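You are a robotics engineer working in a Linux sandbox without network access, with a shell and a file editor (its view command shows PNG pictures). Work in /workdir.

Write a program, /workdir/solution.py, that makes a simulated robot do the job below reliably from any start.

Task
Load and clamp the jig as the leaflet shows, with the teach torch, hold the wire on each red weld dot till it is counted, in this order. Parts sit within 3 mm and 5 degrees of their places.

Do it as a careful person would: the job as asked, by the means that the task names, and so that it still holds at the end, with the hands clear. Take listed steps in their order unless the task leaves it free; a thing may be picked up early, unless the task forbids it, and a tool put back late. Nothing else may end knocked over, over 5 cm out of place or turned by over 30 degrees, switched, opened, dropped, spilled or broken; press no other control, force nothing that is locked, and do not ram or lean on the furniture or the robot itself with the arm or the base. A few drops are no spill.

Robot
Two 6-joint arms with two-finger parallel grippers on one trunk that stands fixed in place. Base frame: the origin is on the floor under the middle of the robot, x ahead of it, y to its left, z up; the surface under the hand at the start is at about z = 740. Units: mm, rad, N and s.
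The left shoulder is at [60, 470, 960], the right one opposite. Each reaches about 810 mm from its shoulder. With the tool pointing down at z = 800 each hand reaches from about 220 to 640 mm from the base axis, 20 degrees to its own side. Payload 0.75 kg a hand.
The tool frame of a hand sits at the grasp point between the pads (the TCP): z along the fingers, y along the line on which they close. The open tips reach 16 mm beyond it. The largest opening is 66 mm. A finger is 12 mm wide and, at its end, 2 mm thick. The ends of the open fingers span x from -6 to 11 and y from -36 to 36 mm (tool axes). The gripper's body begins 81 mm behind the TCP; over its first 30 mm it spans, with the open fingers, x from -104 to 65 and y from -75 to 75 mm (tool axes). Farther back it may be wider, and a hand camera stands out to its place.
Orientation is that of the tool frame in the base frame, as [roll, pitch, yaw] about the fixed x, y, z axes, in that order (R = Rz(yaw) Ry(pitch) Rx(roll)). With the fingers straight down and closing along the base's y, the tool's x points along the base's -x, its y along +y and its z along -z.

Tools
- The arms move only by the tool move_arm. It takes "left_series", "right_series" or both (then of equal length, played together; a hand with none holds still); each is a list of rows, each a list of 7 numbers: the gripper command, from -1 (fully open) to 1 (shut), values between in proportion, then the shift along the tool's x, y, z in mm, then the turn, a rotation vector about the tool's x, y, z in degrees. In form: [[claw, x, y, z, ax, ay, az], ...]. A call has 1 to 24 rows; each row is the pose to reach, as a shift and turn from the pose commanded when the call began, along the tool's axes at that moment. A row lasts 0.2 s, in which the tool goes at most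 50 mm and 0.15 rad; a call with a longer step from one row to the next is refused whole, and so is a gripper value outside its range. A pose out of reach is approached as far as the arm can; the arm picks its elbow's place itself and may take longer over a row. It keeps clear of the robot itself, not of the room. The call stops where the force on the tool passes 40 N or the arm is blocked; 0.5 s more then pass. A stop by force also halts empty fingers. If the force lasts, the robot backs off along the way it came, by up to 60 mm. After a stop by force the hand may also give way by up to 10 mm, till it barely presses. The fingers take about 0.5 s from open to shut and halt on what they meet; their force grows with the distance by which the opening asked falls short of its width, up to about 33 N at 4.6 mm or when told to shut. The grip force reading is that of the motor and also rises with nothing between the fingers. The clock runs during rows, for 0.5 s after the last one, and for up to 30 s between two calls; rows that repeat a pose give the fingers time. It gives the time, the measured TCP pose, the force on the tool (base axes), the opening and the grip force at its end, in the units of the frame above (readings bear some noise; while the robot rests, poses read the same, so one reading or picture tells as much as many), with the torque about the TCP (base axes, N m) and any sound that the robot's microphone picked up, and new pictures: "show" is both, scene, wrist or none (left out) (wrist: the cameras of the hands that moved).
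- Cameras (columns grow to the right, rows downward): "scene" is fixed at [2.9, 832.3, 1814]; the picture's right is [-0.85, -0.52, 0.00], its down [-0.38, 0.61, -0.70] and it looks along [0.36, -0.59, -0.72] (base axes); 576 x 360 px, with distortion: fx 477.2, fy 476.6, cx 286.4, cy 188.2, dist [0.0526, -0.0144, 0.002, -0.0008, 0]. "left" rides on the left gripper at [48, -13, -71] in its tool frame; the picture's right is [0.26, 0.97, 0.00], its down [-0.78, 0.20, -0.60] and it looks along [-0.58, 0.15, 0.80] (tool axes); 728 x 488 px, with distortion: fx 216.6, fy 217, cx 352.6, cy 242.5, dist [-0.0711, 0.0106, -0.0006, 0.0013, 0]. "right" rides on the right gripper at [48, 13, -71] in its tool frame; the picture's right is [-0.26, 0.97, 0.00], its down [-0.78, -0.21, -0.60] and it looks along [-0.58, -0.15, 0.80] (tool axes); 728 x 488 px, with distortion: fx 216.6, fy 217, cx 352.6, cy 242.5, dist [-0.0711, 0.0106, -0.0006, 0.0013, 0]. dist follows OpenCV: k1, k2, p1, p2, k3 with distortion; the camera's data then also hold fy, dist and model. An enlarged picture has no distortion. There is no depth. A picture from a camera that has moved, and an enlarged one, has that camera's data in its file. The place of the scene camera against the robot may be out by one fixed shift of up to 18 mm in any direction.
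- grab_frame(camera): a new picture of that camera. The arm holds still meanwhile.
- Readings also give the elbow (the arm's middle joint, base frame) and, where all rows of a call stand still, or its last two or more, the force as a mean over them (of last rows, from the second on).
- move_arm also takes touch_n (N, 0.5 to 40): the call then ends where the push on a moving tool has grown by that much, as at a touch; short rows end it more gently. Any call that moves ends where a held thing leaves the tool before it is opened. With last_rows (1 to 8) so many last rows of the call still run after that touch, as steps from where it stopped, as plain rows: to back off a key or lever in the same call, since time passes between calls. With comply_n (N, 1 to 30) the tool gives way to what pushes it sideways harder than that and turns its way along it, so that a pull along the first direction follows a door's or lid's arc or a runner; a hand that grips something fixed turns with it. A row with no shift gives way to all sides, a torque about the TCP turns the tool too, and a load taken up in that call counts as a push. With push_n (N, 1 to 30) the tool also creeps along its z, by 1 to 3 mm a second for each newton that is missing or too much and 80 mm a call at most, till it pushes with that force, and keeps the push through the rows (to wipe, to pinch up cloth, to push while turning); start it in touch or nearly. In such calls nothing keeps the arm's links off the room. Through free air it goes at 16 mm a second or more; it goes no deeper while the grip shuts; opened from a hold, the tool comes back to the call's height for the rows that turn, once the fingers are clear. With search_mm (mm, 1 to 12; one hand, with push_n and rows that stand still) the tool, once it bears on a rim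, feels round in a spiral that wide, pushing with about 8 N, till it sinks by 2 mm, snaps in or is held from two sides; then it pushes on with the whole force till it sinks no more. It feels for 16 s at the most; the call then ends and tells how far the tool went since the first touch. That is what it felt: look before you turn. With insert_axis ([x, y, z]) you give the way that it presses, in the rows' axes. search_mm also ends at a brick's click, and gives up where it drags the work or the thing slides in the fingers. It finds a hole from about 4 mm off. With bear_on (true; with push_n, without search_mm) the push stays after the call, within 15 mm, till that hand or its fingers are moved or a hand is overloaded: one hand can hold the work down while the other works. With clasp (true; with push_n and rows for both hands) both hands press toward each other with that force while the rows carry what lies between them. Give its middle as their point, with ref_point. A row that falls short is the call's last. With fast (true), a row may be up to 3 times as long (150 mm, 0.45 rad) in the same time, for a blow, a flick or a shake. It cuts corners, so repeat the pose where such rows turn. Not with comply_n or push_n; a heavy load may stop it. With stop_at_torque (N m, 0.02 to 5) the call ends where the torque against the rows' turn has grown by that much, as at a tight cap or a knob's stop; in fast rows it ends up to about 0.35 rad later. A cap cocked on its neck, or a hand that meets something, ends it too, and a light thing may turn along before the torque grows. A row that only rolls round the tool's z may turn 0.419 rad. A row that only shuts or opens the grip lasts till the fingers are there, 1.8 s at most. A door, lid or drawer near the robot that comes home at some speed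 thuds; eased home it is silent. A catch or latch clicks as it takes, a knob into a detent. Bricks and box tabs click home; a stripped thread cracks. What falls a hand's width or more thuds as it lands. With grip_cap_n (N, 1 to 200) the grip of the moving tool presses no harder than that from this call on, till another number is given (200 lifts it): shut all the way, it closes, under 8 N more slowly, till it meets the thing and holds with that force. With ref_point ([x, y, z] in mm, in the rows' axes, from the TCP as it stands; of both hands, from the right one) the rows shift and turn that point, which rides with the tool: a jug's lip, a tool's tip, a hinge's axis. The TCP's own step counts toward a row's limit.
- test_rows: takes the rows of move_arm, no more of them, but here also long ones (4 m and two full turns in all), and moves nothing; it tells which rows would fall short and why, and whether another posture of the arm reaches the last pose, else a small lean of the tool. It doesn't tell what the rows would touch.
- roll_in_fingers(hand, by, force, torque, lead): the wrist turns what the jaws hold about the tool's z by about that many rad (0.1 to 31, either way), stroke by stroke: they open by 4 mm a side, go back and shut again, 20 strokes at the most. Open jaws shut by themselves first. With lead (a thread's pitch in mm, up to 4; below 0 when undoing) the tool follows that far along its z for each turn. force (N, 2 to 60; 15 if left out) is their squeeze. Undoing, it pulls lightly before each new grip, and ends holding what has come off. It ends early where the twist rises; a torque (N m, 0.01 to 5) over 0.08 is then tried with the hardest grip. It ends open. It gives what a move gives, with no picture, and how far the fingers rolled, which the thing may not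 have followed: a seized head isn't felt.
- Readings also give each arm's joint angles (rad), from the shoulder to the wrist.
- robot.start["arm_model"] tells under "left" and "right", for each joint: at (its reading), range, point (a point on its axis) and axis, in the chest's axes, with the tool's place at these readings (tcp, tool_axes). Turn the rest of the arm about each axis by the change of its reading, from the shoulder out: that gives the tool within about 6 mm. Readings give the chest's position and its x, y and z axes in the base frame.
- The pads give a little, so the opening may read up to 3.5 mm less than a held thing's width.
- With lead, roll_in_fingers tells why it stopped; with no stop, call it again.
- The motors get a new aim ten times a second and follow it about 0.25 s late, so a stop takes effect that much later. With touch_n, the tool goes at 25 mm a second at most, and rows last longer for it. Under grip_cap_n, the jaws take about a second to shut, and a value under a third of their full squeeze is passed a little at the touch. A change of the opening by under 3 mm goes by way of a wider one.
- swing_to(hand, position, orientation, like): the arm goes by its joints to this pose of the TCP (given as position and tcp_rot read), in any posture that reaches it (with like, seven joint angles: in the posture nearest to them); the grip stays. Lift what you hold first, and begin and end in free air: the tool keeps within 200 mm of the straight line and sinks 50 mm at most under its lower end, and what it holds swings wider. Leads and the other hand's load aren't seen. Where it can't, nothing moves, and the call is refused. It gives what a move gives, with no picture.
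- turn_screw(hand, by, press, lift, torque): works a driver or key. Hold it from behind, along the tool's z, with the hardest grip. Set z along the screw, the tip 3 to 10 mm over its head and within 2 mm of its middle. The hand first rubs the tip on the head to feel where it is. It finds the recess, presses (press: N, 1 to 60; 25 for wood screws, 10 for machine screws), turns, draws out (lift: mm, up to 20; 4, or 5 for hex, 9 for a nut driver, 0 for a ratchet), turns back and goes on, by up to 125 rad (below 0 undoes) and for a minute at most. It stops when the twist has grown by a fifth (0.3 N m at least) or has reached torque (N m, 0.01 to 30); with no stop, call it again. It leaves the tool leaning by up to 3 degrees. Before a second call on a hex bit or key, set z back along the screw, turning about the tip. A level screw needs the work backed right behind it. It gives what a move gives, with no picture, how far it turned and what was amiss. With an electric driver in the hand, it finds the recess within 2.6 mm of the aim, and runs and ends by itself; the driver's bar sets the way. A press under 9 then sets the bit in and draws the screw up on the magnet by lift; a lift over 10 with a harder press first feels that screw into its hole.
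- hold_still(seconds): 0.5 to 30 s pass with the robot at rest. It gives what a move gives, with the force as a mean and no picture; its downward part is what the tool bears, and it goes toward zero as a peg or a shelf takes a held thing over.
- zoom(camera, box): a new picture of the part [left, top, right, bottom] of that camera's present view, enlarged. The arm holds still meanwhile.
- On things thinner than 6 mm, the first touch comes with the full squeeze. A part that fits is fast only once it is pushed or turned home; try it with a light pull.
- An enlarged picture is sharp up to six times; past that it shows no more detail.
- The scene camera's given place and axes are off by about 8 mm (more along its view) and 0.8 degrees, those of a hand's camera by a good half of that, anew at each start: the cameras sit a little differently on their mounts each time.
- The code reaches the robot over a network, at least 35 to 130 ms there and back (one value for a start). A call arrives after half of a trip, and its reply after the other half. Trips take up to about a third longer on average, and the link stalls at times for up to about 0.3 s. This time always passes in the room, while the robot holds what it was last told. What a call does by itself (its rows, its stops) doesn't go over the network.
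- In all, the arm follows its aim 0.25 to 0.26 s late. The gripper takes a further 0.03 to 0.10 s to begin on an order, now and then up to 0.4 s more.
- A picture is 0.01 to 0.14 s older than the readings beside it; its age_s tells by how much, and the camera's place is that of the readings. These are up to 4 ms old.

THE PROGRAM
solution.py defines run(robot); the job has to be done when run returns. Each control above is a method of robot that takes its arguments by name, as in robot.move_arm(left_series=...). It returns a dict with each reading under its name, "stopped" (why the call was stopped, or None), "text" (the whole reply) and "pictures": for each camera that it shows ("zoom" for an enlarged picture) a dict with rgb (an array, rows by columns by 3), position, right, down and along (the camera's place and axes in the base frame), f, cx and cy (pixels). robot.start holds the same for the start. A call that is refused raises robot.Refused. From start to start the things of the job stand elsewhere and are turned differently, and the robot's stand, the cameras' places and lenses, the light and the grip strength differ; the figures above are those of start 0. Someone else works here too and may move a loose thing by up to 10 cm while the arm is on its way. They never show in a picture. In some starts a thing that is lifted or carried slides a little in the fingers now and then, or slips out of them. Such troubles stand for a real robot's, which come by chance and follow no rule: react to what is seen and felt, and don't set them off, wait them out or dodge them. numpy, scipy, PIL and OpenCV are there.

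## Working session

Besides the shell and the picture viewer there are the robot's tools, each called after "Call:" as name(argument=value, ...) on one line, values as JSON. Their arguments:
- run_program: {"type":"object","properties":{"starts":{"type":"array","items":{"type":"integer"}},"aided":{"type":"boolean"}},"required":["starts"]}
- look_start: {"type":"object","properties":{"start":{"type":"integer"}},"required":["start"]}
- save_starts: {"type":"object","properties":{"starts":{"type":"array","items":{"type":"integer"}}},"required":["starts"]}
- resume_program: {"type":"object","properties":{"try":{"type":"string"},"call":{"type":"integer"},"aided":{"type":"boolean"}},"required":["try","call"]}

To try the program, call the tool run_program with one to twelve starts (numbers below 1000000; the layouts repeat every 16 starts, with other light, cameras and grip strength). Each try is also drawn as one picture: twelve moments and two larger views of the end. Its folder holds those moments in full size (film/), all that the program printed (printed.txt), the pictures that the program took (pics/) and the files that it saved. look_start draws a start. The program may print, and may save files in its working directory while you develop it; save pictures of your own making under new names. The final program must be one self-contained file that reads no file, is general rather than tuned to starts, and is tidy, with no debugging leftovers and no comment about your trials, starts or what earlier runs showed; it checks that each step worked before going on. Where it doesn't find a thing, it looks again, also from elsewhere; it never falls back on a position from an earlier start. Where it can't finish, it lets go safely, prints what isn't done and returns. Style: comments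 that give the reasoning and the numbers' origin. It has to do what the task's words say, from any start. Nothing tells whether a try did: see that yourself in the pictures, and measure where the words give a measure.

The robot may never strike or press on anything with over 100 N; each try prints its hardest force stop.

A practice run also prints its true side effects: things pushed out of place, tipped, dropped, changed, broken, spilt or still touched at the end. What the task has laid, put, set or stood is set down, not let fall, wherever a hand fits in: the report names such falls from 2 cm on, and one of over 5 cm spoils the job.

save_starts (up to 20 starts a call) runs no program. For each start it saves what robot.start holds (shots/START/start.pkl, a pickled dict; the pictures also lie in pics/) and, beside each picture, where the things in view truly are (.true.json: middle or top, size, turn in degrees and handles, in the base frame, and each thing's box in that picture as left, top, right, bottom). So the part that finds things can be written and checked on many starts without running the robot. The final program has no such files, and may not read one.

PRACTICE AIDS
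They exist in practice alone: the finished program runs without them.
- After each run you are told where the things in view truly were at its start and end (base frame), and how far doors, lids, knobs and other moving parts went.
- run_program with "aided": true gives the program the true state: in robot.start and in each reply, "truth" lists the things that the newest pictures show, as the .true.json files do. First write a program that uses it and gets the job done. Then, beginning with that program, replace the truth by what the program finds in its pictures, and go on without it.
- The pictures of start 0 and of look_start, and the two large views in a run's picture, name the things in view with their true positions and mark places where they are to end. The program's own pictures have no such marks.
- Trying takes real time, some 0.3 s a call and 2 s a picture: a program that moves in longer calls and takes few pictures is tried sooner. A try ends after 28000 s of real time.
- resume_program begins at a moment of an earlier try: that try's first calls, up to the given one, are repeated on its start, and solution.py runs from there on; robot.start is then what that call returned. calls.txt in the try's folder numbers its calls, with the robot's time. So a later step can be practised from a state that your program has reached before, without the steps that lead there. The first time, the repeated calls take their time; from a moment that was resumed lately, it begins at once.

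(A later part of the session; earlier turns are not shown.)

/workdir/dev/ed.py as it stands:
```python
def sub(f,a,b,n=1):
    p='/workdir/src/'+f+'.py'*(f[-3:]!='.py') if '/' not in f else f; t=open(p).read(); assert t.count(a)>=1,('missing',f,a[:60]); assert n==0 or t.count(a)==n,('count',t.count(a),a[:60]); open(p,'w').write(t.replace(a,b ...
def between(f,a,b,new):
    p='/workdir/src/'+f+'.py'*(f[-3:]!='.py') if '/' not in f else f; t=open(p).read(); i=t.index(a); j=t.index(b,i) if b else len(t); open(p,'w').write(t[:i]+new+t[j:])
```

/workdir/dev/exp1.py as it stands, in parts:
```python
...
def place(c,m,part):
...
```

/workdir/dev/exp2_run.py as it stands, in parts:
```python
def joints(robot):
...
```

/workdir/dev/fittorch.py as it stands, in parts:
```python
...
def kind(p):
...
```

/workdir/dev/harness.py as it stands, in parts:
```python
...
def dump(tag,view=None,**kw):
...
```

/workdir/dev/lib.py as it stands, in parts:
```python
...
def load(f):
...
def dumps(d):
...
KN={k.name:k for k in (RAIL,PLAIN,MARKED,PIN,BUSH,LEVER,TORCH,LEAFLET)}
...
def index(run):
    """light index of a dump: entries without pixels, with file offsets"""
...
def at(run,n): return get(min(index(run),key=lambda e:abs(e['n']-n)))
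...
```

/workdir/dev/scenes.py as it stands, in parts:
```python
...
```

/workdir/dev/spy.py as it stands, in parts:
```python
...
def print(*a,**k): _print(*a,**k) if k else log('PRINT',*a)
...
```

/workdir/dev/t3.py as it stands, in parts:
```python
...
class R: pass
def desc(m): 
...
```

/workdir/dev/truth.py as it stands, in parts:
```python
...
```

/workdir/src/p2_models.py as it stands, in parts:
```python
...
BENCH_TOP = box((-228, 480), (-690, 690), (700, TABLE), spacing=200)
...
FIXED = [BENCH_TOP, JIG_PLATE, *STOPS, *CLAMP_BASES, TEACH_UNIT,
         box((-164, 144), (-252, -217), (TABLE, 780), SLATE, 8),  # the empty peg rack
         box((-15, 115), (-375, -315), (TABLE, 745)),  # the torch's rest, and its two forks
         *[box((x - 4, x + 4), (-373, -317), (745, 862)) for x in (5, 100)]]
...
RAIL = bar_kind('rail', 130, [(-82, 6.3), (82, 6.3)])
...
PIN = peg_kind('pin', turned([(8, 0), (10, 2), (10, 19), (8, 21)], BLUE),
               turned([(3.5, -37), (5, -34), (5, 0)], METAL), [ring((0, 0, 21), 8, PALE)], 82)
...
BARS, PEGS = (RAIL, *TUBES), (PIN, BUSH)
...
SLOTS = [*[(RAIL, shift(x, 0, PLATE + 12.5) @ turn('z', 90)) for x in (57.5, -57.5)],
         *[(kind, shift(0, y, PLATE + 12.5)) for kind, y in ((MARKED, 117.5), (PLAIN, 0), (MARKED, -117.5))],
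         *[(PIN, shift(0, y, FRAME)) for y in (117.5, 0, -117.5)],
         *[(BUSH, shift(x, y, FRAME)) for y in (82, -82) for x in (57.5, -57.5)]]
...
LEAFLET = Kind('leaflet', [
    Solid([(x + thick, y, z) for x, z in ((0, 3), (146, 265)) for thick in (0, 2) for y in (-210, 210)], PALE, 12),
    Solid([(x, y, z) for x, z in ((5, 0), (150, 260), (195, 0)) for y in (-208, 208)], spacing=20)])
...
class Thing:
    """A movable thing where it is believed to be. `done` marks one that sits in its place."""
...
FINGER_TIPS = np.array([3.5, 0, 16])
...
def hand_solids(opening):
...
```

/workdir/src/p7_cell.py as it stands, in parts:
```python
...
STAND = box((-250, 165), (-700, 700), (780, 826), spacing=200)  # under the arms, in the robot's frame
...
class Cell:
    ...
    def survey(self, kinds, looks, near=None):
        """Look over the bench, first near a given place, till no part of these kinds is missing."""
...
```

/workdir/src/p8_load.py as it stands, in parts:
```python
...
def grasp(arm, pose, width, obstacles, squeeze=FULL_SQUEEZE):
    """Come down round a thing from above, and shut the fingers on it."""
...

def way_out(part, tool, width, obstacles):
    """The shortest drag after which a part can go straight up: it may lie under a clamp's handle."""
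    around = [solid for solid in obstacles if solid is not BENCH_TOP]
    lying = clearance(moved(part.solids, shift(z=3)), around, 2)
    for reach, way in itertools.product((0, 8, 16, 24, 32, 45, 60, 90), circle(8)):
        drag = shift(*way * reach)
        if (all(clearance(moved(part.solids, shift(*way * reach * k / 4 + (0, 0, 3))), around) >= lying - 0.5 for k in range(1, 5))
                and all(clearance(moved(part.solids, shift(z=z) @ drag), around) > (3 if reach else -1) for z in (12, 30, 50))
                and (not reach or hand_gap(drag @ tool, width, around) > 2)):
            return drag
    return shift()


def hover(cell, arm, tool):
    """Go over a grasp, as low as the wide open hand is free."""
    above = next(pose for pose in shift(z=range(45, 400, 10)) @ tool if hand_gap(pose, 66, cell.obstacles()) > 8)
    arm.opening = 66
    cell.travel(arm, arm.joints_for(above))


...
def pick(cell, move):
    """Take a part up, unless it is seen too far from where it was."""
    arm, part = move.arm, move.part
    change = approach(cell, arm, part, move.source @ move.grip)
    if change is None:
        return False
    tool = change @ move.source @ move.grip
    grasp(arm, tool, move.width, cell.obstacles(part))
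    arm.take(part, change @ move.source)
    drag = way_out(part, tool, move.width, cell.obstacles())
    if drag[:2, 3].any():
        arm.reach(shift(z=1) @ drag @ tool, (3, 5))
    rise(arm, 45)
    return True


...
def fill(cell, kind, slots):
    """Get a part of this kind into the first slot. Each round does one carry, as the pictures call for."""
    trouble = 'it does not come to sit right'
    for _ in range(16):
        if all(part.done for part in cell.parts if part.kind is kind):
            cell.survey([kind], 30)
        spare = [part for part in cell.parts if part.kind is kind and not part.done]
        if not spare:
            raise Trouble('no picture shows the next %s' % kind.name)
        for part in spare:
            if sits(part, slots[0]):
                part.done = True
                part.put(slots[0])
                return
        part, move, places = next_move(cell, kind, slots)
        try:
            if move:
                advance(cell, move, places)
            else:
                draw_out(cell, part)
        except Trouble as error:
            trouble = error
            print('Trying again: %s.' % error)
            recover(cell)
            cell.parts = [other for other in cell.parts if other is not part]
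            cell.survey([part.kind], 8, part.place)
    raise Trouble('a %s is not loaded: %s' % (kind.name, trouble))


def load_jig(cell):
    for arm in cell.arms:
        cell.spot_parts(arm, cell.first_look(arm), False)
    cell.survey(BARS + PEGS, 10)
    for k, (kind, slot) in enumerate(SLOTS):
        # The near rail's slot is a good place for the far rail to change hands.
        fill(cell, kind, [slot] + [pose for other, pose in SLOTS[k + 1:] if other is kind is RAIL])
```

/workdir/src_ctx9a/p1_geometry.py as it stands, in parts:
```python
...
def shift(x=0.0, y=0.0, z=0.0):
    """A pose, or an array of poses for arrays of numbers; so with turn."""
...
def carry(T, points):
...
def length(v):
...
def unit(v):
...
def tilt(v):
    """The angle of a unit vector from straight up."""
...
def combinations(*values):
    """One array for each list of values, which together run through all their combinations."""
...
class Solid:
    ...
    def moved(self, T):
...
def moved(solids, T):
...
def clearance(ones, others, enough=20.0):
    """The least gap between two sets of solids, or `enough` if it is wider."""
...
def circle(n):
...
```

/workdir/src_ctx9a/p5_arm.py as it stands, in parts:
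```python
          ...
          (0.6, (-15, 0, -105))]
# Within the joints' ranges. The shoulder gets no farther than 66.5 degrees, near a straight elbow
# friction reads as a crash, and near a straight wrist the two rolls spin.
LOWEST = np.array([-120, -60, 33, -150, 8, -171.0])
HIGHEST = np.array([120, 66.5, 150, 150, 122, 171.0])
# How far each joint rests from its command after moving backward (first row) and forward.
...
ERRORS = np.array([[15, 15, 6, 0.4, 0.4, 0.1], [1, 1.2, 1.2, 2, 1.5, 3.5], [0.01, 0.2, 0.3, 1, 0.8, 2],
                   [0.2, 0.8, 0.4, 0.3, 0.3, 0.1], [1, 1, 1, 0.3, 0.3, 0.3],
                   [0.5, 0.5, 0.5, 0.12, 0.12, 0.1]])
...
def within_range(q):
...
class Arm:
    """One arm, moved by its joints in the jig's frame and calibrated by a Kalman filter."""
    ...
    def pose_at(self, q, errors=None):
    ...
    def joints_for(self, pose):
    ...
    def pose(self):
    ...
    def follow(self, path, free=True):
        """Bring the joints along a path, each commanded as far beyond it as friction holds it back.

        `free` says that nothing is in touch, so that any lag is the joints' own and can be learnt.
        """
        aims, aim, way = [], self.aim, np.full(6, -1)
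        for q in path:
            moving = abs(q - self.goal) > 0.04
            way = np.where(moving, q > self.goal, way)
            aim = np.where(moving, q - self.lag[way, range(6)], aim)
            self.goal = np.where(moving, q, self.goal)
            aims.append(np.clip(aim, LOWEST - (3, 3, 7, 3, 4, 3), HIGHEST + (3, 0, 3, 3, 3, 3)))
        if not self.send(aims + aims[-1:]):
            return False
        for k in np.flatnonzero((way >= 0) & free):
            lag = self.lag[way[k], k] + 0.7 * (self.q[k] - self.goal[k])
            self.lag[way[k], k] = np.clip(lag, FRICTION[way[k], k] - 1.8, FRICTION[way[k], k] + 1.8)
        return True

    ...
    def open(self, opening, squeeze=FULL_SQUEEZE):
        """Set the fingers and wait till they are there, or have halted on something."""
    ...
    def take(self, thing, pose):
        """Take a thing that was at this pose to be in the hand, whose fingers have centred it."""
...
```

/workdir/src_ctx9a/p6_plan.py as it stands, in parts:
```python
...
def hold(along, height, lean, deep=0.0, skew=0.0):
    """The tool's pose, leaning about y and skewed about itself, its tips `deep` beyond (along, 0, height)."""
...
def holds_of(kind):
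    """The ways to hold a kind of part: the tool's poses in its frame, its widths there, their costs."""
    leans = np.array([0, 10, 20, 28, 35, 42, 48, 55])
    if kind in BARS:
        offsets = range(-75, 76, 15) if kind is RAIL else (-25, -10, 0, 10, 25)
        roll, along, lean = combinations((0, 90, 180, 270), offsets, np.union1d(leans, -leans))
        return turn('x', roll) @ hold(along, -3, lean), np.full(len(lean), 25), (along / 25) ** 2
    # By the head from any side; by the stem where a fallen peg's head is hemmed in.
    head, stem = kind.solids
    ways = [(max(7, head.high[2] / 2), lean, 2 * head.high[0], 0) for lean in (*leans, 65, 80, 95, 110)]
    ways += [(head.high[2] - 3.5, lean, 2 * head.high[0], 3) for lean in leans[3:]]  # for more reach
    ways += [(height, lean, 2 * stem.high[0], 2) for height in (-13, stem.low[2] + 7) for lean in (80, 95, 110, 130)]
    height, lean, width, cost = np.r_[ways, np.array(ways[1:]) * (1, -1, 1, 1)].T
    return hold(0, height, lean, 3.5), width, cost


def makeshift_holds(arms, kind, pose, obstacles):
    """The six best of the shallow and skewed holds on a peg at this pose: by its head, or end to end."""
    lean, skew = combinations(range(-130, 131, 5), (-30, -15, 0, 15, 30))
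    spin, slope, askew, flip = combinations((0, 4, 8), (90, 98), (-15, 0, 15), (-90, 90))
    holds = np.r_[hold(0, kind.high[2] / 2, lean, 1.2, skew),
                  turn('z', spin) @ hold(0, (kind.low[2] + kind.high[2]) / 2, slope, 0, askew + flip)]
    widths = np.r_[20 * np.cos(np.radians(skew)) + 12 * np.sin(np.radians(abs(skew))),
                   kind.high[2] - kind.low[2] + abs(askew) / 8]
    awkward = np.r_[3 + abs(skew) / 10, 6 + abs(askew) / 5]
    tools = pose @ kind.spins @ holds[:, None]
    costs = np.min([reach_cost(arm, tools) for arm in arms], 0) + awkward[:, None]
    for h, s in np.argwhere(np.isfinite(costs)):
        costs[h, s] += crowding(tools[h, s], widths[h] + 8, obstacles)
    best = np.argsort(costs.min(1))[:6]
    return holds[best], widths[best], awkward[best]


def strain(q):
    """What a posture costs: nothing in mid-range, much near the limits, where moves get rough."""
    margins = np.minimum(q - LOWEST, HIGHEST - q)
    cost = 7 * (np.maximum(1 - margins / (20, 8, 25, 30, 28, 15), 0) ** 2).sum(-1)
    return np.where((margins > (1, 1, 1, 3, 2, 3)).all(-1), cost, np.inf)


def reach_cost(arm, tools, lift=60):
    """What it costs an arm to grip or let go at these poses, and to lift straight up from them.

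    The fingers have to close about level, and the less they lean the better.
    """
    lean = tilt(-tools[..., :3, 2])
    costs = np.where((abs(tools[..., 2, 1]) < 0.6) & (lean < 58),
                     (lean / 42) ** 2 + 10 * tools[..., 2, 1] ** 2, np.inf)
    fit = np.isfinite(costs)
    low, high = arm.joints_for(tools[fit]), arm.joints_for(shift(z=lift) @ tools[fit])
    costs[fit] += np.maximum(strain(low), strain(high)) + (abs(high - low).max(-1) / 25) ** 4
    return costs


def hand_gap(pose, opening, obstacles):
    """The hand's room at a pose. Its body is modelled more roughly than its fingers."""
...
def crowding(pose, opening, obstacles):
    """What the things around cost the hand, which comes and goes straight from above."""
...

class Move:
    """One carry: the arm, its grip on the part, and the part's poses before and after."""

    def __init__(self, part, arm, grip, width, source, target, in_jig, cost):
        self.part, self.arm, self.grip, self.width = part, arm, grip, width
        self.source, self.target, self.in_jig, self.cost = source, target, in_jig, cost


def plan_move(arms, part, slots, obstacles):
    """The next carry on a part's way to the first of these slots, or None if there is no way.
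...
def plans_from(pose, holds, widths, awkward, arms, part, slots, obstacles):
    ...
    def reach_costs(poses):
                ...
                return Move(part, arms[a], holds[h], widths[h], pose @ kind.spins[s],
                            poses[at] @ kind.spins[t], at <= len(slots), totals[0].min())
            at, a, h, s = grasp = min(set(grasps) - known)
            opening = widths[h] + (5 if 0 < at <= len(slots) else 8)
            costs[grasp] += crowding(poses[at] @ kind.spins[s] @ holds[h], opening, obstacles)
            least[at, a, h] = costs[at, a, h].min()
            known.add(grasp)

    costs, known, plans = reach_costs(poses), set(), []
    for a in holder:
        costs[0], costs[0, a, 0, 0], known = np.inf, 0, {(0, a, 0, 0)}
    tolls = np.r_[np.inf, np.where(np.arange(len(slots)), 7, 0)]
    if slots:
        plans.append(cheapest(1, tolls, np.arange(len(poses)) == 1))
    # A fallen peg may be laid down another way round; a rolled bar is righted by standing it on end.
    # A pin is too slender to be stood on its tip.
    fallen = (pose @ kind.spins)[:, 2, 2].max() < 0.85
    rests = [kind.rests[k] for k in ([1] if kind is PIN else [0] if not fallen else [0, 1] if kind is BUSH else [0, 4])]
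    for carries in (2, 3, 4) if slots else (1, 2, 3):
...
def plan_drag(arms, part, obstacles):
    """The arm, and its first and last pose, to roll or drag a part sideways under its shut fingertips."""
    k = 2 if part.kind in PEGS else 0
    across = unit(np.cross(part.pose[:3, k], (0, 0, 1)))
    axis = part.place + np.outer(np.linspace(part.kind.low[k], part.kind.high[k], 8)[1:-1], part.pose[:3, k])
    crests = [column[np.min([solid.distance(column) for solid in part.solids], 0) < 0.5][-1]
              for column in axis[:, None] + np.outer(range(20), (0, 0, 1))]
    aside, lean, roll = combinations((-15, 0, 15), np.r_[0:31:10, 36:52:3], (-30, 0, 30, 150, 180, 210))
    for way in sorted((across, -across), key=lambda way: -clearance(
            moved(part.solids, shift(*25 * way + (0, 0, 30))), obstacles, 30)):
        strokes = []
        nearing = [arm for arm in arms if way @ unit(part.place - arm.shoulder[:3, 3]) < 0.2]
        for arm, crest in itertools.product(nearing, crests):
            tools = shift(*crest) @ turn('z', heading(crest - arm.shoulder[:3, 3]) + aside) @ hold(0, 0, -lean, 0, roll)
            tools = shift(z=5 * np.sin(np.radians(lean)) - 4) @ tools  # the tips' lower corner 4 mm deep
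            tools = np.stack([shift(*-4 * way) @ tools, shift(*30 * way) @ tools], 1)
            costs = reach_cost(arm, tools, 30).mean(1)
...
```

View /workdir/v/a.png

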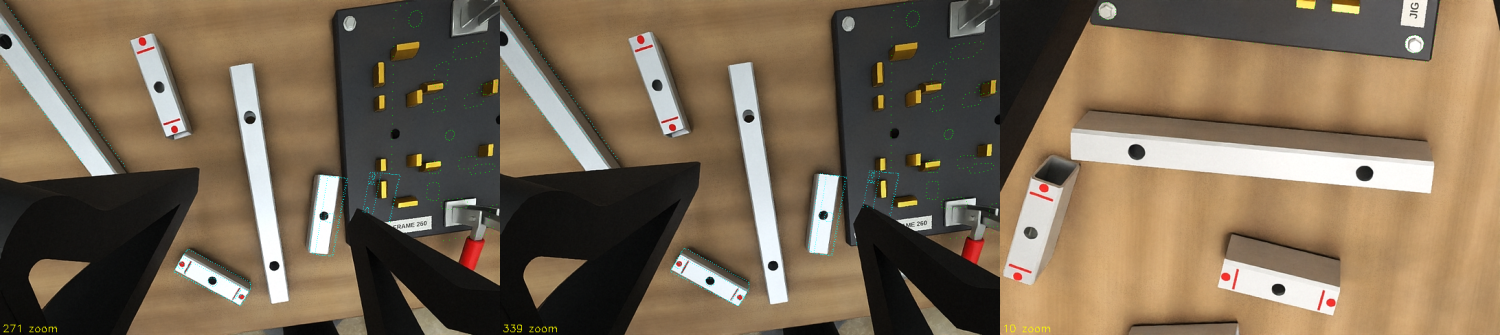

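```bash
cd /workdir && dev/lg 017_start110 | cut -c1-170 | grep -n -E 'pin|DRAG|PRINT' | tail -22; cd dev; cat > tmp.py <<'EOF'
from t3 import *
import collections
# real arms: fit the error vector to the (q, pose) pairs of each run
out={}
for run in sorted(glob.glob('/workdir/runs/01[367]_start*')):
    if not os.path.exists(run+'/joints.pkl'): continue
    Jn=pickle.load(open(run+'/joints.pkl','rb')); name=run.split('/')[-1]
    if len(Jn)<200: continue
    J=index(name)[-1]['J']; r=R(); r.start=pickle.load(open('/workdir/shots/0/start.pkl','rb')); E=[]
    for side in('left','right'):
        a=Arm(r,side); a.shoulder=shift(-J[0],-J[1])@a.shoulder
        X=[j for j in Jn if j[0]==side and j[1]>60][::2]; Q=np.array([j[5] for j in X]); P=np.array([j[8] for j in X])
        f=lambda e:np.r_[((a.pose_at(Q,np.r_[e,np.zeros(6)])-P)[:,:3]*(60,60,60,1)).ravel(),e/ERRORS.ravel()[:30]]
        e=least_squares(f,np.zeros(30),x_scale=ERRORS.ravel()[:30]).x; E.append(np.r_[e,np.zeros(6)])
        q=np.array([35 if side=='right' else -35,65.5,48,0,10,0.]); d=(a.pose_at(q,E[-1])-a.pose_at(q))[:3,3]; print(name[4:],side[0],round(d[:2]@unit(a.pose_at(q)[:2,2])),round(d[2]),end=' | ')
    out[name]=E
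pickle.dump(out,open('errors.pkl','wb'))
A=np.array([e for E in out.values() for e in E]); print(); print(A.mean(0)[:30].reshape(5,6)); print(A.std(0)[:30].reshape(5,6))
EOF
export OMP_NUM_THREADS=1 OPENBLAS_NUM_THREADS=1; time python tmp.py
```

```text
77:365 MOVE pin [185 -101 777] tilt 0 NONE
78:365 DRAG right [184.9 -101.3 798.3] [184.9 -101.3 798.3]
81:377 MOVE pin [185 -101 777] tilt 0 NONE
82:377 DRAG right [184.7 -101.5 798.3] [184.7 -101.5 798.3]
85:390 MOVE pin [185 -101 777] tilt 0 NONE
86:390 DRAG right [185.4 -101.4 798.3] [185.4 -101.4 798.3]
89:401 MOVE pin [184 -101 777] tilt 0 NONE
90:401 DRAG right [184.3 -101.4 798.3] [184.3 -101.4 798.3]
93:413 MOVE pin [185 -101 777] tilt 0 NONE
94:413 DRAG right [184.6 -101.4 798.3] [184.6 -101.4 798.3]
97:425 MOVE pin [185 -101 777] tilt 0 NONE
98:425 DRAG right [185 -101.3 798.3] [185 -101.3 798.3]
101:436 MOVE pin [185 -101 777] tilt 0 NONE
102:436 DRAG right [184.9 -101.4 798.3] [184.9 -101.4 798.3]
105:447 MOVE pin [185 -102 777] tilt 0 NONE
106:447 DRAG right [184.8 -101.7 798.3] [184.8 -101.7 798.3]
109:460 MOVE pin [185 -102 777] tilt 0 NONE
110:460 DRAG right [184.7 -101.7 798.3] [184.7 -101.7 798.3]
113:473 MOVE pin [169 -82 750] tilt 82 NONE
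114:473 PRINT Trying again: no hand can get at a pin.
116:476 PRINT Stopped: a pin is not loaded: no hand can get at a pin.
117:477 PRINT Not done: loading the jig, shutting the clamps, teaching the weld dots.
start16 l -1 2 | start16 r 0 -3 | start26 l 3 -11 | start26 r 2 -8 | start29 l 0 2 | start29 r 1 -2 | start101 l 3 -7 | start101 r 1 -5 | start102 l -1 6 | start102 r 0 0 | start103 l 0 1 | start103 r 0 -1 | start107 l 1 9 | start107 r -1 5 | start109 l 0 3 | start109 r 0 -1 | start111 l 2 -5 | start111 r 3 -9 | start113 l -15 0 | start113 r 12 12 | start101 l 3 -7 | start101 r 1 -6 | start105 l 2 -6 | start105 r 1 -2 | start106 l 4 -11 | Traceback (most recent call last):
  File "/workdir/dev/tmp.py", line 14, in <module>
    e=least_squares(f,np.zeros(30),x_scale=ERRORS.ravel()[:30]).x; E.append(np.r_[e,np.zeros(6)])
      ~~~~~~~~~~~~~^^^^^^^^^^^^^^^^^^^^^^^^^^^^^^^^^^^^^^^^^^^^
    return func(*args, **kwargs)
    vector_fun = VectorFunction(
        fun_wrapped,
    ...<6 lines>...
        workers=workers
    )
    self._update_fun()
    ~~~~~~~~~~~~~~~~^^
    self.f = self.fun_wrapped(xp_copy(self.x))
             ~~~~~~~~~~~~~~~~^^^^^^^^^^^^^^^^^
    return np.atleast_1d(self.fun(x))
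                         ~~~~~~~~^^^
    return self.f(x, *self.args, **self.kwargs)
           ~~~~~~^^^^^^^^^^^^^^^^^^^^^^^^^^^^^^
  File "/workdir/dev/tmp.py", line 13, in <lambda>
    f=lambda e:np.r_[((a.pose_at(Q,np.r_[e,np.zeros(6)])-P)[:,:3]*(60,60,60,1)).ravel(),e/ERRORS.ravel()[:30]]
                       ~~~~~~~~~^^^^^^^^^^^^^^^^^^^^^^^^
  File "/workdir/src/p5_arm.py", line 115, in pose_at
    tool = link_poses(q + self.joint_errors(q, errors))[-1]
                          ~~~~~~~~~~~~~~~~~^^^^^^^^^^^
  File "/workdir/src/p5_arm.py", line 104, in joint_errors
    links, torques, moment, weight = link_poses(q), np.zeros(q.shape), 0, 0
                                     ~~~~~~~~~~^^^
  File "/workdir/src/p5_arm.py", line 31, in link_poses
    turns = [link @ turn(axis, q[..., k]) for k, (link, axis) in enumerate(LINKS)]
                               ~^^^^^^^^
IndexError: index 0 is out of bounds for axis 0 with size 0

real	0m3.617s
user	0m3.455s
sys	0m0.144s
```

```bash
cd /workdir/dev; sed -i 's/X=\[j for j in Jn if j\[0\]==side and j\[1\]>60\]\[::2\];/X=[j for j in Jn if j[0]==side and j[1]>60][::2] or [j for j in Jn if j[0]==side][-3:];/; s/; print(name\[4:\].*$//' tmp.py; export OMP_NUM_THREADS=1 OPENBLAS_NUM_THREADS=1; python tmp.py; cp tmp.py fiterrors.py
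cat >> t3.py <<'EOF'
def state(run,n):
    """arms (with the run's errors), parts, other things at call n of a run"""
    d=at(run,n); J=d['J']*(1,1,0); E=pickle.load(open('/workdir/dev/errors.pkl','rb'))[run]
    r=R(); r.start=pickle.load(open('/workdir/shots/0/start.pkl','rb')); arms=[Arm(r,n) for n in('left','right')]
    for a,e in zip(arms,E): a.shoulder=shift(*-J)@a.shoulder; a.errors=e
    th=[Thing(KN[k],p) for k,p in d['things']]; st=Thing(LEAFLET,shift()); st.solids=[STAND.moved(shift(*-J))]
    return arms,[t for t in th if t.kind in BARS+PEGS],[t for t in th if t.kind not in BARS+PEGS]+[st]
EOF
cat > tmp.py <<'EOF'
from t3 import *
arms,parts,oth=state('017_start110',366)
p=[p for p in parts if p.kind is PIN and p.place[0]>150][0]; obs=FIXED+sum([t.solids for t in parts+oth if t is not p],[])
print([(t.kind.name,t.place.round()) for t in parts if length(t.place-p.place)<200])
H,W,A=holds_of(PIN); H2,W2,A2=makeshift_holds(arms,PIN,p.pose,obs); H=np.r_[H,H2]; W=np.r_[W,W2]
tools=p.pose@PIN.spins@H[:,None]; c=reach_cost(arms[1],tools)
for h,s in np.argwhere(np.isfinite(c)): print(h,s,c[h,s].round(1),arms[1].joints_for(tools[h,s]).round(1),hand_gap(tools[h,s],W[h]+8,obs))
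q=arms[1].joints_for(tools); m=(np.minimum(q-LOWEST,HIGHEST-q)-(1,1,1,3,2,3)).min(-1); m[tilt(-tools[...,:3,2])>58]=-99
for i in np.argsort(-m.ravel())[:6]: h,s=np.unravel_index(i,m.shape); print(h,s,m[h,s],q[h,s],tilt(-tools[h,s,:3,2]),carry(tools[h,s],FINGER_TIPS))
print(json.dumps([j['range'] for j in pickle.load(open('/workdir/shots/0/start.pkl','rb'))['arm_model']['right']['joints']]) if 'joints' in pickle.load(open('/workdir/shots/0/start.pkl','rb'))['arm_model']['right'] else pickle.load(open('/workdir/shots/0/start.pkl','rb'))['arm_model']['right'])
EOF
python tmp.py
```

```text
[[ 3.6   1.17  0.   -0.06 -0.01 -0.  ]
 [-0.14  0.06  0.33  0.78  0.51 -0.71]
 [-0.   -0.03 -0.01 -0.03  0.01 -0.05]
 [-0.06 -0.04 -0.18 -0.   -0.04 -0.01]
 [-0.19 -0.   -0.11  0.04 -0.06 -0.01]]
[[ 6.44 10.14  2.42  0.55  0.43  0.01]
 [ 0.71  0.84  1.1   2.54  1.56  2.69]
 [ 0.    0.04  0.22  0.82  0.48  0.1 ]
 [ 0.31  0.3   0.27  0.11  0.18  0.06]
 [ 0.29  0.56  1.77  0.11  0.15  0.02]]Traceback (most recent call last):
  File "/workdir/dev/tmp.py", line 3, in <module>
    p=[p for p in parts if p.kind is PIN and p.place[0]>150][0]; obs=FIXED+sum([t.solids for t in parts+oth if t is not p],[])
      ~~~~~~~~~~~~~~~~~~~~~~~~~~~~~~~~~~~~~~~~~~~~~~~~~~~~~~^^^
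IndexError: list index out of range
```

```bash
cd /workdir/dev; export OMP_NUM_THREADS=1 OPENBLAS_NUM_THREADS=1; ../dev/lg 017_start110 | cut -c1-170 | grep -n -E 'pin|DRAG|PRINT' | head -8; sed -i 's/,366)/,250)/' tmp.py; python tmp.py 2>&1 | cut -c1-600
```

```text
9:65 PRINT Trying again: the bush is not where it was.
41:252 MOVE pin [184 -100 777] tilt 0 NONE
42:252 MOVE pin [-156 -293 777] tilt 0 r-55 -> [-180 -150 750] cost 15
45:271 MOVE pin [184 -100 777] tilt 0 NONE
46:271 MOVE pin [-180 -150 750] tilt 82 l+55 -> [0 118 784] cost 4
51:300 MOVE pin [184 -100 777] tilt 0 NONE
52:300 MOVE pin [99 -448 777] tilt 0 r-35 -> [0 0 784] cost 3
57:329 MOVE pin [184 -100 777] tilt 0 NONE
[('rail', array([ 58.,   0., 768.])), ('marked tube', array([   0., -118.,  768.])), ('pin', array([ 184., -100.,  777.])), ('bush', array([108.,   7., 780.]))]
16 18 0.0654449924331999 [ 34.86  65.43  47.57   8.48  14.64 167.37] 54.99999999999998 [185.92 -98.44 792.49]
40 3 -0.37632993355761357 [ 34.78  65.88  45.67   8.97  16.21 -13.15] 54.99999999999999 [185.92 -98.44 792.49]
7 18 -0.8075737346837144 [ 34.86  66.31  47.2    8.91  14.14 166.92] 54.99999999999998 [185.92 -98.44 785.49]
16 17 -0.9188987219833393 [  38.5    66.42   45.57  -40.01   19.73 -136.76] 54.99999999999998 [186.23 -98.95 792.49]
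31 3 -1.2365365487896014 [ 34.78  66.74  45.32   9.37  15.71 -13.57] 54.99999999999999 [185.92 -98.44 785.49]
40 2 -1.3038872484745951 [ 38.33  66.8   43.8  -36.15  20.58  39.28] 54.99999999999999 [186.23 -98.95 792.49]
{'at': [0.52936, -0.1775, 0.0, 1.63642, -0.00175, 1.69297, 0.52639], 'range': [[-3.05433, 3.05433], [-1.81514, 1.22173], [0.0, 0.0], [0.03491, 3.10669], [-3.05433, 3.05433], [-1.8326, 2.19911], [-3.05433, 3.05433]], 'point': [[60.0, -470.0, -48.1], [60.0, -470.0, 0.0], [60.0, -470.0, 0.0], [64.9, -467.2, 305.8], [236.4, -366.8, 328.1], [322.2, -316.6, 339.3], [321.3, -317.3, 234.6]], 'axis': [[0.0, 0.0, 1.0], [-0.505, 0.8631, 0.0], [0.0, 0.0, 0.0], [-0.505, 0.8631, 0.0], [0.8577, 0.5019, 0.1116], [-0.5048, 0.8632, -0.0018], [-0.008, -0.0068, -0.9999]], 'slides': [False, False, False, False, Fa
```

```bash
cd /workdir/dev; cat > e1.py <<'EOF'
from ed import *
sub('p6_plan',"for lean in leans[3:]]  # for more reach","for lean in (*leans[3:], 60, 65)]  # for more reach")
sub('p6_plan',"(lean < 58)","(lean < 66)")
sub('p6_plan','''class Move:
''','''def ways_out(part, obstacles):
    """The shortest drag in each direction after which a part can go up: it may lie under a clamp's handle."""
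    def gap(offset):
        return clearance(moved(part.solids, shift(*offset)), [solid for solid in obstacles if solid is not BENCH_TOP], 4)

    def headroom(drag):
        return min(gap(drag + (0, 0, z)) for z in (12, 30, 50))

    drags, lying = [], min(2, gap((0, 0, 3)))
    for way in circle(8) if headroom(np.zeros(3)) < -1 else []:
        passed = itertools.takewhile(lambda drag: gap(drag + (0, 0, 3)) > lying - 0.5, np.outer(range(5, 95, 5), way))
        drags += itertools.islice((drag for drag in passed if headroom(drag) > 3), 1)
    return shift(*np.transpose(drags or [np.zeros(3)]))


class Move:
''')
sub('p6_plan','''    costs, known, plans = reach_costs(poses), set(), []
''','''    costs, known, plans = reach_costs(poses), set(), []
    costs[0] = np.maximum(costs[0], reach_costs(ways_out(part, obstacles) @ pose).min(0))
''')
sub('p6_plan','''    across = unit(np.cross(part.pose[:3, k], (0, 0, 1)))
''','''    homeward = min(((arm.shoulder[:3, 3] - part.place) * (1, 1, 0) for arm in arms), key=length)
    across = unit(homeward if abs(part.pose[2, k]) > 0.9 else np.cross(part.pose[:3, k], (0, 0, 1)))
''')
between('p8_load','def way_out(','def hover(','')
sub('p8_load','''    if change is None:
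        return False
    tool = change @ move.source @ move.grip
    grasp(arm, tool, move.width, cell.obstacles(part))
    arm.take(part, change @ move.source)
    drag = way_out(part, tool, move.width, cell.obstacles())
    if drag[:2, 3].any():
''','''    if change is None:
        return False
    tool, obstacles = change @ move.source @ move.grip, cell.obstacles(part)
    drag = min(ways_out(part, obstacles), key=lambda drag: length(drag[:3, 3]) / 10
               + min(50, crowding(drag @ tool, move.width, obstacles)) + min(100, reach_cost(arm, drag @ tool[None])))
    if not within_range(arm.joints_for(np.array([tool, drag @ tool]))).all():
        return False
    grasp(arm, tool, move.width, obstacles)
    arm.take(part, change @ move.source)
    if drag[:2, 3].any():
''')
sub('p8_load','"""Take a part up, unless it is seen too far from where it was."""','"""Take a part up, unless the place where it is now seen calls for a new plan."""')
sub('p8_load','for _ in range(16):','for _ in range(24):')
sub('p8_load','cell.survey(BARS + PEGS, 10)','cell.survey(BARS + PEGS, 20)')
EOF
python e1.py; cat > tmp.py <<'EOF'
from t3 import *
E=pickle.load(open('errors.pkl','rb'))
for run,n,sel,slots in (('017_start110',250,lambda p:p.kind is PIN and p.place[0]>150,[SLOTS[5][1]]),('017_start115',73,lambda p:p.kind is RAIL and p.place[0]>150,[SLOTS[0][1],SLOTS[1][1]]),('017_start105',60,lambda p:p.kind is RAIL and abs(p.place[0])>120 and abs(p.place[1])<150,[SLOTS[0][1],SLOTS[1][1]]))[int(sys.argv[1]):int(sys.argv[2])]:
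    arms,parts,oth=state(run,n); p=[p for p in parts if sel(p)][0]; obs=FIXED+sum([t.solids for t in parts+oth if t is not p],[]); print(run,p.place,ways_out(p,obs)[:,:2,3].round().tolist())
    for k in [run]+[k for k in E if k!='016_start113'][::3]:
        for a,e in zip(arms,E[k]): a.errors=e
        t=time.time(); m=plan_move(arms,p,slots,obs); print(' ',k,m and (desc(m),m.target[:3,3].round(),round(m.cost),m.arm.joints_for(m.source@m.grip).round()),round(time.time()-t))
EOF
export OMP_NUM_THREADS=1 OPENBLAS_NUM_THREADS=1; (python tmp.py 0 1 >/tmp/o1 2>&1 & python tmp.py 1 3; wait; cat /tmp/o1)
```

```text
017_start115 [167.93 118.75 752.5 ] [[20.0, 0.0], [18.0, 18.0], [18.0, -18.0]]
  017_start115 ('l+20@60', array([-180.,  210.,  752.]), 31, array([-26.,  61.,  52., -15.,  37., -95.])) 4
  013_start16 ('l-20@-60', array([-180.,  210.,  752.]), 32, array([-28.,  62.,  50., -12.,  38.,  81.])) 4
  016_start101 ('l+28@60', array([ 58.,   0., 768.]), 20, array([-22.,  60.,  57., -38.,  32., -78.])) 4
  016_start107 ('l+20@60', array([-180.,  210.,  752.]), 33, array([-27.,  62.,  50., -12.,  39., -96.])) 4
  017_start101 ('l+28@60', array([ 58.,   0., 768.]), 21, array([-22.,  60.,  57., -38.,  32., -77.])) 4
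  017_start110 ('l+28@60', array([ 58.,   0., 768.]), 24, array([-22.,  61.,  56., -37.,  35., -78.])) 4
  017_start115 ('l+20@60', array([-180.,  210.,  752.]), 31, array([-26.,  61.,  52., -15.,  37., -95.])) 4
017_start105 [-160.93   11.81  752.5 ] [[-25.0, 25.0], [-25.0, 0.0], [-21.0, -21.0]]
  017_start105 ('r-0', array([ 58.,   0., 768.]), 5, array([ 53.,  33., 102.,   0.,  44., 138.])) 0
  013_start16 ('r-0', array([ 58.,   0., 768.]), 5, array([ 54.,  33., 102.,  -2.,  43., 141.])) 0
  016_start101 ('r-0', array([ 58.,   0., 768.]), 5, array([ 54.,  33., 103.,  -2.,  42., 146.])) 0
  016_start107 ('r-0', array([ 58.,   0., 768.]), 6, array([ 52.,  34., 101.,  -0.,  46., 139.])) 0
  017_start101 ('r-0', array([ 58.,   0., 768.]), 5, array([ 54.,  33., 102.,  -2.,  43., 146.])) 0
  017_start110 ('r-0', array([ 58.,   0., 768.]), 9, array([ 52.,  34., 100.,  -2.,  48., 137.])) 2
  017_start115 ('r-0', array([ 58.,   0., 768.]), 5, array([ 53.,  33., 102.,   0.,  44., 139.])) 0
017_start110 [ 183.64 -100.18  777.  ] [[0.0, 0.0]]
  017_start110 None 0
  013_start16 ('r-55', array([-180., -150.,  750.]), 25, array([ 32.,  65.,  48.,  45.,  19., -53.])) 15
  016_start101 ('r-55', array([-180., -150.,  750.]), 24, array([ 32.,  65.,  49.,  49.,  18., -52.])) 17
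  016_start107 ('r-55', array([-180., -150.,  750.]), 27, array([ 34.,  65.,  48.,  11.,  14., -10.])) 15
  017_start101 ('r-55', array([-180., -150.,  750.]), 24, array([ 32.,  65.,  49.,  49.,  18., -53.])) 17
  017_start110 None 0
  017_start115 ('r-55', array([-180., -150.,  750.]), 25, array([ 31.,  65.,  48.,  48.,  20., -56.])) 17
```

```bash
cd /workdir/dev; cat > tmp2.py <<'EOF'
from t3 import *
arms,parts,oth=state('017_start110',250)
p=[p for p in parts if p.kind is PIN and p.place[0]>150][0]; obs=FIXED+sum([t.solids for t in parts+oth if t is not p],[])
H,W,A=holds_of(PIN); H2,W2,A2=makeshift_holds(arms,PIN,p.pose,obs); H=np.r_[H,H2]; W=np.r_[W,W2]
tools=p.pose@PIN.spins@H[:,None]; c=reach_cost(arms[1],tools)
q=arms[1].joints_for(tools); m=(np.minimum(q-LOWEST,HIGHEST-q)-(1,1,1,3,2,3)).min(-1); m[tilt(-tools[...,:3,2])>66]=-99
for i in np.argsort(-m.ravel())[:14]: h,s=np.unravel_index(i,m.shape); print(h,s,m[h,s].round(1),q[h,s].round(1),arms[1].joints_for(shift(z=60)@tools[h,s]).round(),tilt(-tools[h,s,:3,2]).round(),c[h,s].round(),round(hand_gap(tools[h,s],W[h]+8,obs),1),[round(clearance([b],obs)) for b in moved(hand_solids(28),tools[h,s])])
print(arms[1].errors[:30].reshape(5,6))
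EOF
python tmp2.py
```

```text
16 18 0.1 [ 34.9  65.4  47.6   8.5  14.6 167.4] [ 35.  59.  49.   5.  20. 171.] 55.0 inf -9.1 [20, 20, 20, 20, -6, 20]
44 2 -0.2 [  38.7   65.7   52.9 -105.2   14.5  108.2] [ 39.  58.  55. -82.  14.  84.] 65.0 inf -6.0 [20, 20, 18, 20, 20, -3]
17 17 -0.2 [  38.7   65.7   50.4  -69.8   14.7 -106.9] [  39.   59.   52.  -52.   17. -126.] 60.0 inf -10.1 [20, 20, 17, 20, -7, 20]
43 2 -0.3 [ 38.5  65.8  49.2 -64.1  14.8  67.2] [ 39.  59.  51. -47.  18.  50.] 60.0 inf 1.2 [20, 20, 18, 20, 20, 4]
18 17 -0.3 [  38.9   65.8   53.7 -108.9   15.2  -67.9] [ 39.  58.  56. -87.  15. -90.] 65.0 inf -17.6 [20, 20, 19, 20, -15, 20]
42 3 -0.4 [ 34.8  65.9  45.7   9.   16.2 -13.2] [ 35.  60.  46.   6.  22. -10.] 55.0 inf 14.3 [20, 20, 20, 20, 20, 17]
7 18 -0.8 [ 34.9  66.3  47.2   8.9  14.1 166.9] [ 35.  60.  49.   6.  19. 170.] 55.0 inf -12.7 [20, 20, 20, 20, -10, 20]
16 17 -0.9 [  38.5   66.4   45.6  -40.    19.7 -136.8] [  39.   60.   47.  -31.   24. -146.] 55.0 inf -2.0 [20, 20, 18, 20, 1, 20]
34 2 -1.1 [  38.7   66.6   52.4 -107.2   14.6  110.3] [ 39.  59.  55. -85.  14.  88.] 65.0 inf -7.2 [20, 20, 17, 20, 20, -4]
17 19 -1.2 [ 31.   66.7  48.2  66.7  19.7 101.9] [ 31.  60.  50.  53.  22. 116.] 60.0 inf -24.3 [20, 20, 20, 20, -21, 20]
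33 3 -1.2 [ 34.8  66.7  45.3   9.4  15.7 -13.6] [ 35.  60.  47.   6.  21. -10.] 55.0 inf 11.5 [20, 20, 20, 20, 20, 15]
44 4 -1.3 [  30.7   66.8   50.4   90.8   19.8 -102. ] [ 31.  60.  53.  76.  20. -86.] 65.0 inf 1.4 [20, 20, 20, 20, 20, 4]
18 19 -1.3 [30.7 66.8 51.5 94.8 19.6 73.9] [31. 59. 54. 80. 20. 90.] 65.0 inf -21.8 [20, 20, 20, 20, -19, 20]
8 17 -1.3 [  38.9   66.8   53.1 -110.7   15.3  -66.1] [ 39.  59.  56. -90.  15. -87.] 65.0 inf -21.1 [19, 20, 16, 20, -18, 20]
[[-9.27 -0.77 -0.22  0.18  0.44 -0.  ]
 [-0.42  0.09 -0.1   1.36 -2.53  1.02]
 [ 0.   -0.06 -0.02  0.11  0.13 -0.32]
 [-0.06  0.22 -0.25 -0.02 -0.13 -0.02]
 [-0.7  -0.04 -0.25  0.16 -0.04  0.01]]
```

```bash
cd /workdir/dev; cat > e1.py <<'EOF'
from ed import *
sub('p6_plan',"for lean in (*leans[3:], 60, 65)]  # for more reach","for lean in leans[3:]]  # for more reach")
sub('p6_plan',"(lean < 66)","(lean < 58)")
sub('p6_plan',"(margins > (1, 1, 1, 3, 2, 3))","(margins > (1, 0.4, 1, 3, 2, 3))")
sub('p5_arm',"HIGHEST = np.array([120, 66.5,","HIGHEST = np.array([120, 67,")
sub('p5_arm',"HIGHEST + (3, 0, 3, 3, 3, 3)","HIGHEST + (3, -0.5, 3, 3, 3, 3)")
sub('p5_arm',"The shoulder gets no farther than 66.5 degrees, near a straight elbow\n# friction reads as a crash, and near a straight wrist the two rolls spin.","The shoulder takes no command beyond 66.5 degrees and sags a little more,\n# near a straight elbow friction reads as a crash, and near a straight wrist the two rolls spin.")
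sub('p6_plan','''    lean, skew = combinations(range(-130, 131, 5), (-30, -15, 0, 15, 30))
''','''    height, lean, skew = combinations((kind.high[2] / 2, kind.high[2] - 3.5), range(-130, 131, 5), range(-30, 31, 15))
''')
sub('p6_plan','hold(0, kind.high[2] / 2, lean, 1.2, skew)','hold(0, height, lean, 1.2, skew)')
sub('p6_plan','np.r_[3 + abs(skew) / 10,','np.r_[3 + abs(skew) / 10 + 3 * (height > kind.high[2] / 2),')
EOF
python e1.py; grep -n "HIGHEST\|within_range" ../src/*.py | cut -c1-170; sed -i 's/\[::3\]/[int(sys.argv[3])::4]/' tmp.py; export OMP_NUM_THREADS=1 OPENBLAS_NUM_THREADS=1; (python tmp.py 0 1 0 >/tmp/o1 2>&1 & python tmp.py 0 1 1; wait; cat /tmp/o1)
```

```text
../src/p5_arm.py:19:HIGHEST = np.array([120, 67, 150, 150, 122, 171.0])
../src/p5_arm.py:48:def within_range(q):
../src/p5_arm.py:49:    return ((q >= LOWEST) & (q <= HIGHEST)).all(-1)
../src/p5_arm.py:200:            aims.append(np.clip(aim, LOWEST - (3, 3, 7, 3, 4, 3), HIGHEST + (3, -0.5, 3, 3, 3, 3)))
../src/p6_plan.py:45:    margins = np.minimum(q - LOWEST, HIGHEST - q)
../src/p7_cell.py:81:            tops = [np.clip(arm.joints_for(shift(*way * rise, rise) @ pose), LOWEST, HIGHEST)
../src/p7_cell.py:100:        goal = np.clip(goal, LOWEST, HIGHEST)
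../src/p8_load.py:112:    if not within_range(arm.joints_for(np.array([tool, drag @ tool]))).all():
017_start110 [ 183.64 -100.18  777.  ] [[0.0, 0.0]]
  017_start110 ('r-55', array([-180., -150.,  750.]), 28, array([ 35.,  66.,  46.,   9.,  16., -13.])) 15
  013_start26 ('r-55', array([-180., -150.,  750.]), 23, array([ 33.,  64.,  52.,  51.,  15., -63.])) 18
  016_start103 ('r-55', array([-180., -150.,  750.]), 24, array([ 31.,  66.,  47.,  49.,  19., -59.])) 14
  017_start101 ('r-55', array([-180., -150.,  750.]), 23, array([ 32.,  65.,  49.,  49.,  18., -53.])) 15
  017_start113 ('r-55', array([-180., -150.,  750.]), 26, array([ 36.,  66.,  47.,   7.,  14., -15.])) 13
017_start110 [ 183.64 -100.18  777.  ] [[0.0, 0.0]]
  017_start110 ('r-55', array([-180., -150.,  750.]), 28, array([ 35.,  66.,  46.,   9.,  16., -13.])) 16
  013_start16 ('r-55', array([-180., -150.,  750.]), 24, array([ 32.,  66.,  48.,  46.,  18., -54.])) 15
  016_start102 ('r-55', array([-180., -150.,  750.]), 25, array([ 33.,  66.,  47.,  42.,  18., -55.])) 13
  016_start111 ('r-55', array([-180., -150.,  750.]), 22, array([ 29.,  64.,  51.,  60.,  17., -66.])) 15
  017_start110 ('r-55', array([-180., -150.,  750.]), 28, array([ 35.,  66.,  46.,   9.,  16., -13.])) 13
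```

```bash
cd /workdir && dev/lg 017_start110 | cut -c1-150 | sed -n 4,12p; echo; dev/lg 017_start114 | cut -c1-150 | sed -n '19,25p;45,52p;69,84p'; cd dev; cat mock.py | head -30 | cut -c1-200
```

```text
47 spot left c(0.72 1.3) zooms 1
61 spot left c(0.81 1.1) zooms 1 pl[-170 134]T[.4 .2 0] 0/0
61 MOVE bush [35 -7 780] tilt 0 l-20 -> [-165 -90 764] cost 7
65 spot left c(0.78 1.5) zooms 1 bu[9 2]T[-.5 -.3 -.3] 80/80
65 exam c(0.78 1.5) 0.08 mv 0.0 T[31.1 -10.6 9] 0/80
65 PRINT Trying again: the bush is not where it was.
65 MOVE bush [9 2 766] tilt 80 l-95 -> [-165 -90 750] cost 12
68 exam c(0.89 1.0) 0.75 mv 0.4 T[-.1 -.2 -.3] 80/80
83 grip c(0.78 1.2) 0.49/110 mv 1.1 [-164.4 -92 766.8] T[.7 0 -.3] 80/80

138 exam c(0.51 0.5) 0.90 mv 1.5 T[.2 -.2 0] 0/0
152 grip c(0.78 0.6) 0.77/2 mv 7.3 [-.4 116.6 802.5] T[-.4 -.4 .5] 5/0
155 grip c(0.83 0.2) 0.82/2 mv 0.2 [-1.4 119.6 806.2] T[-.4 -.4 .2] 0/0
163 grip c(0.86 0.4) 0.81/2 mv 0.5 [1.1 113.5 787] T[.1 -.5 0] 1/0
164 PUT FAILED
164 MOVE marked tube [1 114 787] tilt 1 l-11@-0 -> [0 118 768] cost 1
168 grip c(0.82 0.3) 0.83/2 mv 0.8 [-.8 117.8 806.5] T[.2 -.2 .5] 0/0
301 MOVE pin [192 -133 777] tilt 0 r-42 -> [0 118 784] cost 3
305 exam c(- 0.0) 0.87 mv 0.8 T[-1 .7 0] 0/0
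316 grip c(0.84 0.8) 0.82/2 mv 0.7 [-1.1 116.3 835] T[-1.1 -1.8 1] 1/1
324 grip c(0.78 0.4) 0.74/2 mv 0.3 [3.2 121.2 818.8] T[-.8 -1.7 .8] 1/0
325 PUT FAILED
325 MOVE pin [3 121 819] tilt 1 r-42 -> [0 118 784] cost 2
329 grip c(0.82 0.2) 0.81/2 mv 0.5 [.6 116.5 833.3] T[-.4 -.6 1.3] 0/1
335 grip c(0.70 0.2) 0.81/2 mv 0.2 [.9 118.6 808] T[-.1 -1.4 1.1] 0/1
425 MOVE bush [-173 -92 764] tilt 0 r+20 -> [-58 82 784] cost 2
429 spot right c(0.91 0.3) zooms 1 bu[-200 -53]T[.6 .1 -.3] 80/80
429 exam c(0.91 0.3) 0.01 mv 0.0 T[30.7 -44.3 9] 0/80
429 PRINT Trying again: the bush is not where it was.
429 MOVE bush [-200 -53 750] tilt 80 r-48 -> [-58 82 784] cost 7
432 exam c(0.91 0.3) 0.66 mv 0.2 T[.3 .1 -.3] 80/80
443 grip c(0.59 0.3) 0.86/2 mv 0.4 [-56.5 82.9 821.9] T[-.5 -.1 .4] 0/0
449 grip c(0.71 0.4) 0.77/2 mv 0.7 [-57.8 82.2 795] T[-.7 .2 0] 0/0
455 seat c(0.66 0.1) 0.64 mv 0.5 T[.1 .3 0] 0/0
455 MOVE bush [20 -289 750] tilt 80 r-105 -> [-180 -90 750] cost 18
460 spot right c(0.84 0.5) zooms 1
460 exam c(0.84 0.5) 0.44 mv 0.0 T[.1 0 -.3] 80/80
460 PRINT Trying again: the bush is not where it was.
463 spot right c(0.85 0.4) zooms 1 bu[19 -289]T[0 .2 -.3] 80/80
463 MOVE bush [19 -289 750] tilt 80 r-105 -> [-180 -90 750] cost 18
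466 exam c(0.87 0.2) 0.55 mv 0.3 T[-.2 .4 -.3] 80/80
# crude kinematic mock, only to catch python errors. usage: mock.py layout mode [slip call numbers]
import sys,os; sys.path.insert(0,'/workdir/dev')
import lib as M, numpy as np, pickle, cv2
from lib import shift,turn,inverse,carry,Thing,length,Rotation
from t3 import world
class Mock:
    class Refused(Exception): pass
    def __init__(s,lay,slips=()):
        arms,s.parts,s.oth=world(lay); s.st=pickle.load(open(f'/workdir/shots/{lay}/start.pkl','rb')); s.J=M.SHOULDERS['left']@inverse(arms[0].shoulder); s.Ji=inverse(s.J)
        s.T={a.name:a.reading.copy() for a in arms}; s.gap={n:66. for n in s.T}; s.held={}; s.n=0; s.slips=slips; s.rng=np.random.default_rng(lay); s.carried=0; s.t=0
        s.mount={n:inverse(s.T[n])@M.View(s.st['pictures'][n]).pose for n in s.T}; s.start=s.rep(['left','right','scene'])
    def rep(s,cams=(),stopped=None):
        r=dict(stopped=stopped,text='',time=s.t,pictures={c:s.pic(c) for c in cams})
        for n,T in s.T.items(): r.update({n+'_position':T[:3,3].tolist(),n+'_tcp_rot':Rotation.from_matrix(T[:3,:3]).as_euler('xyz').tolist(),n+'_opening':s.gap[n],n+'_joint angles':[0]*7,n+'_contact_
        return r
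    def pic(s,c,b=None):
        p=dict(s.st['pictures'][c]); P=M.View(p).pose if c=='scene' else s.T[c]@s.mount[c]
        p.update(position=P[:3,3],right=P[:3,0],down=P[:3,1],along=P[:3,2],dist=np.zeros(5)); h,w=p['rgb'].shape[:2]
        if b: k=w/(b[2]-b[0]); p.update(f=p['f']*k,fy=p['fy']*k,cx=(p['cx']-b[0])*k,cy=(p['cy']-b[1])*k)
        v=M.View(p); v.pose=s.Ji@P; u=np.stack(np.meshgrid(np.arange(w),np.arange(h)),-1); R=(np.dstack([(u-v.middle)/v.focal,np.ones((h,w))])@v.pose[:3,:3].T).astype(np.float32)
        Z=np.full((h,w),1e9,np.float32); im=np.full((h,w,3),70.,np.float32)
        col={M.BRASS:(200,150,30),M.DARK:(62,62,66),M.BLUE:(50,110,230),M.RED:(210,30,30),M.SLATE:(80,100,125)}
        it=[(x,None,(190,150,100) if x is M.BENCH_TOP else (80,100,125) if x in M.FIXED[-3:] else None) for x in M.FIXED]+[(x,t,None) for t in s.parts+s.oth for x in t.solids]
        if c!='scene': it+=[(x,None,(25,25,25)) for x in M.moved(M.finger_pair(M.FINGER,s.gap[c])+M.finger_pair(M.FINGER_END,s.gap[c]),s.Ji@s.T[c])]
        for x,t,k in it:
            front=carry(inverse(v.pose),x.points)[:,2]>5
            if not front.any(): continue
            px=v.project(x.points); lo,hi=(np.clip(px.min(0)-8,0,v.size).astype(int),np.clip(px.max(0)+9,0,v.size).astype(int)) if front.all() else ((0,0),v.size)
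            sl=np.s_[lo[1]:hi[1],lo[0]:hi[0]]; r=R[sl]
            if not r.size: continue
```

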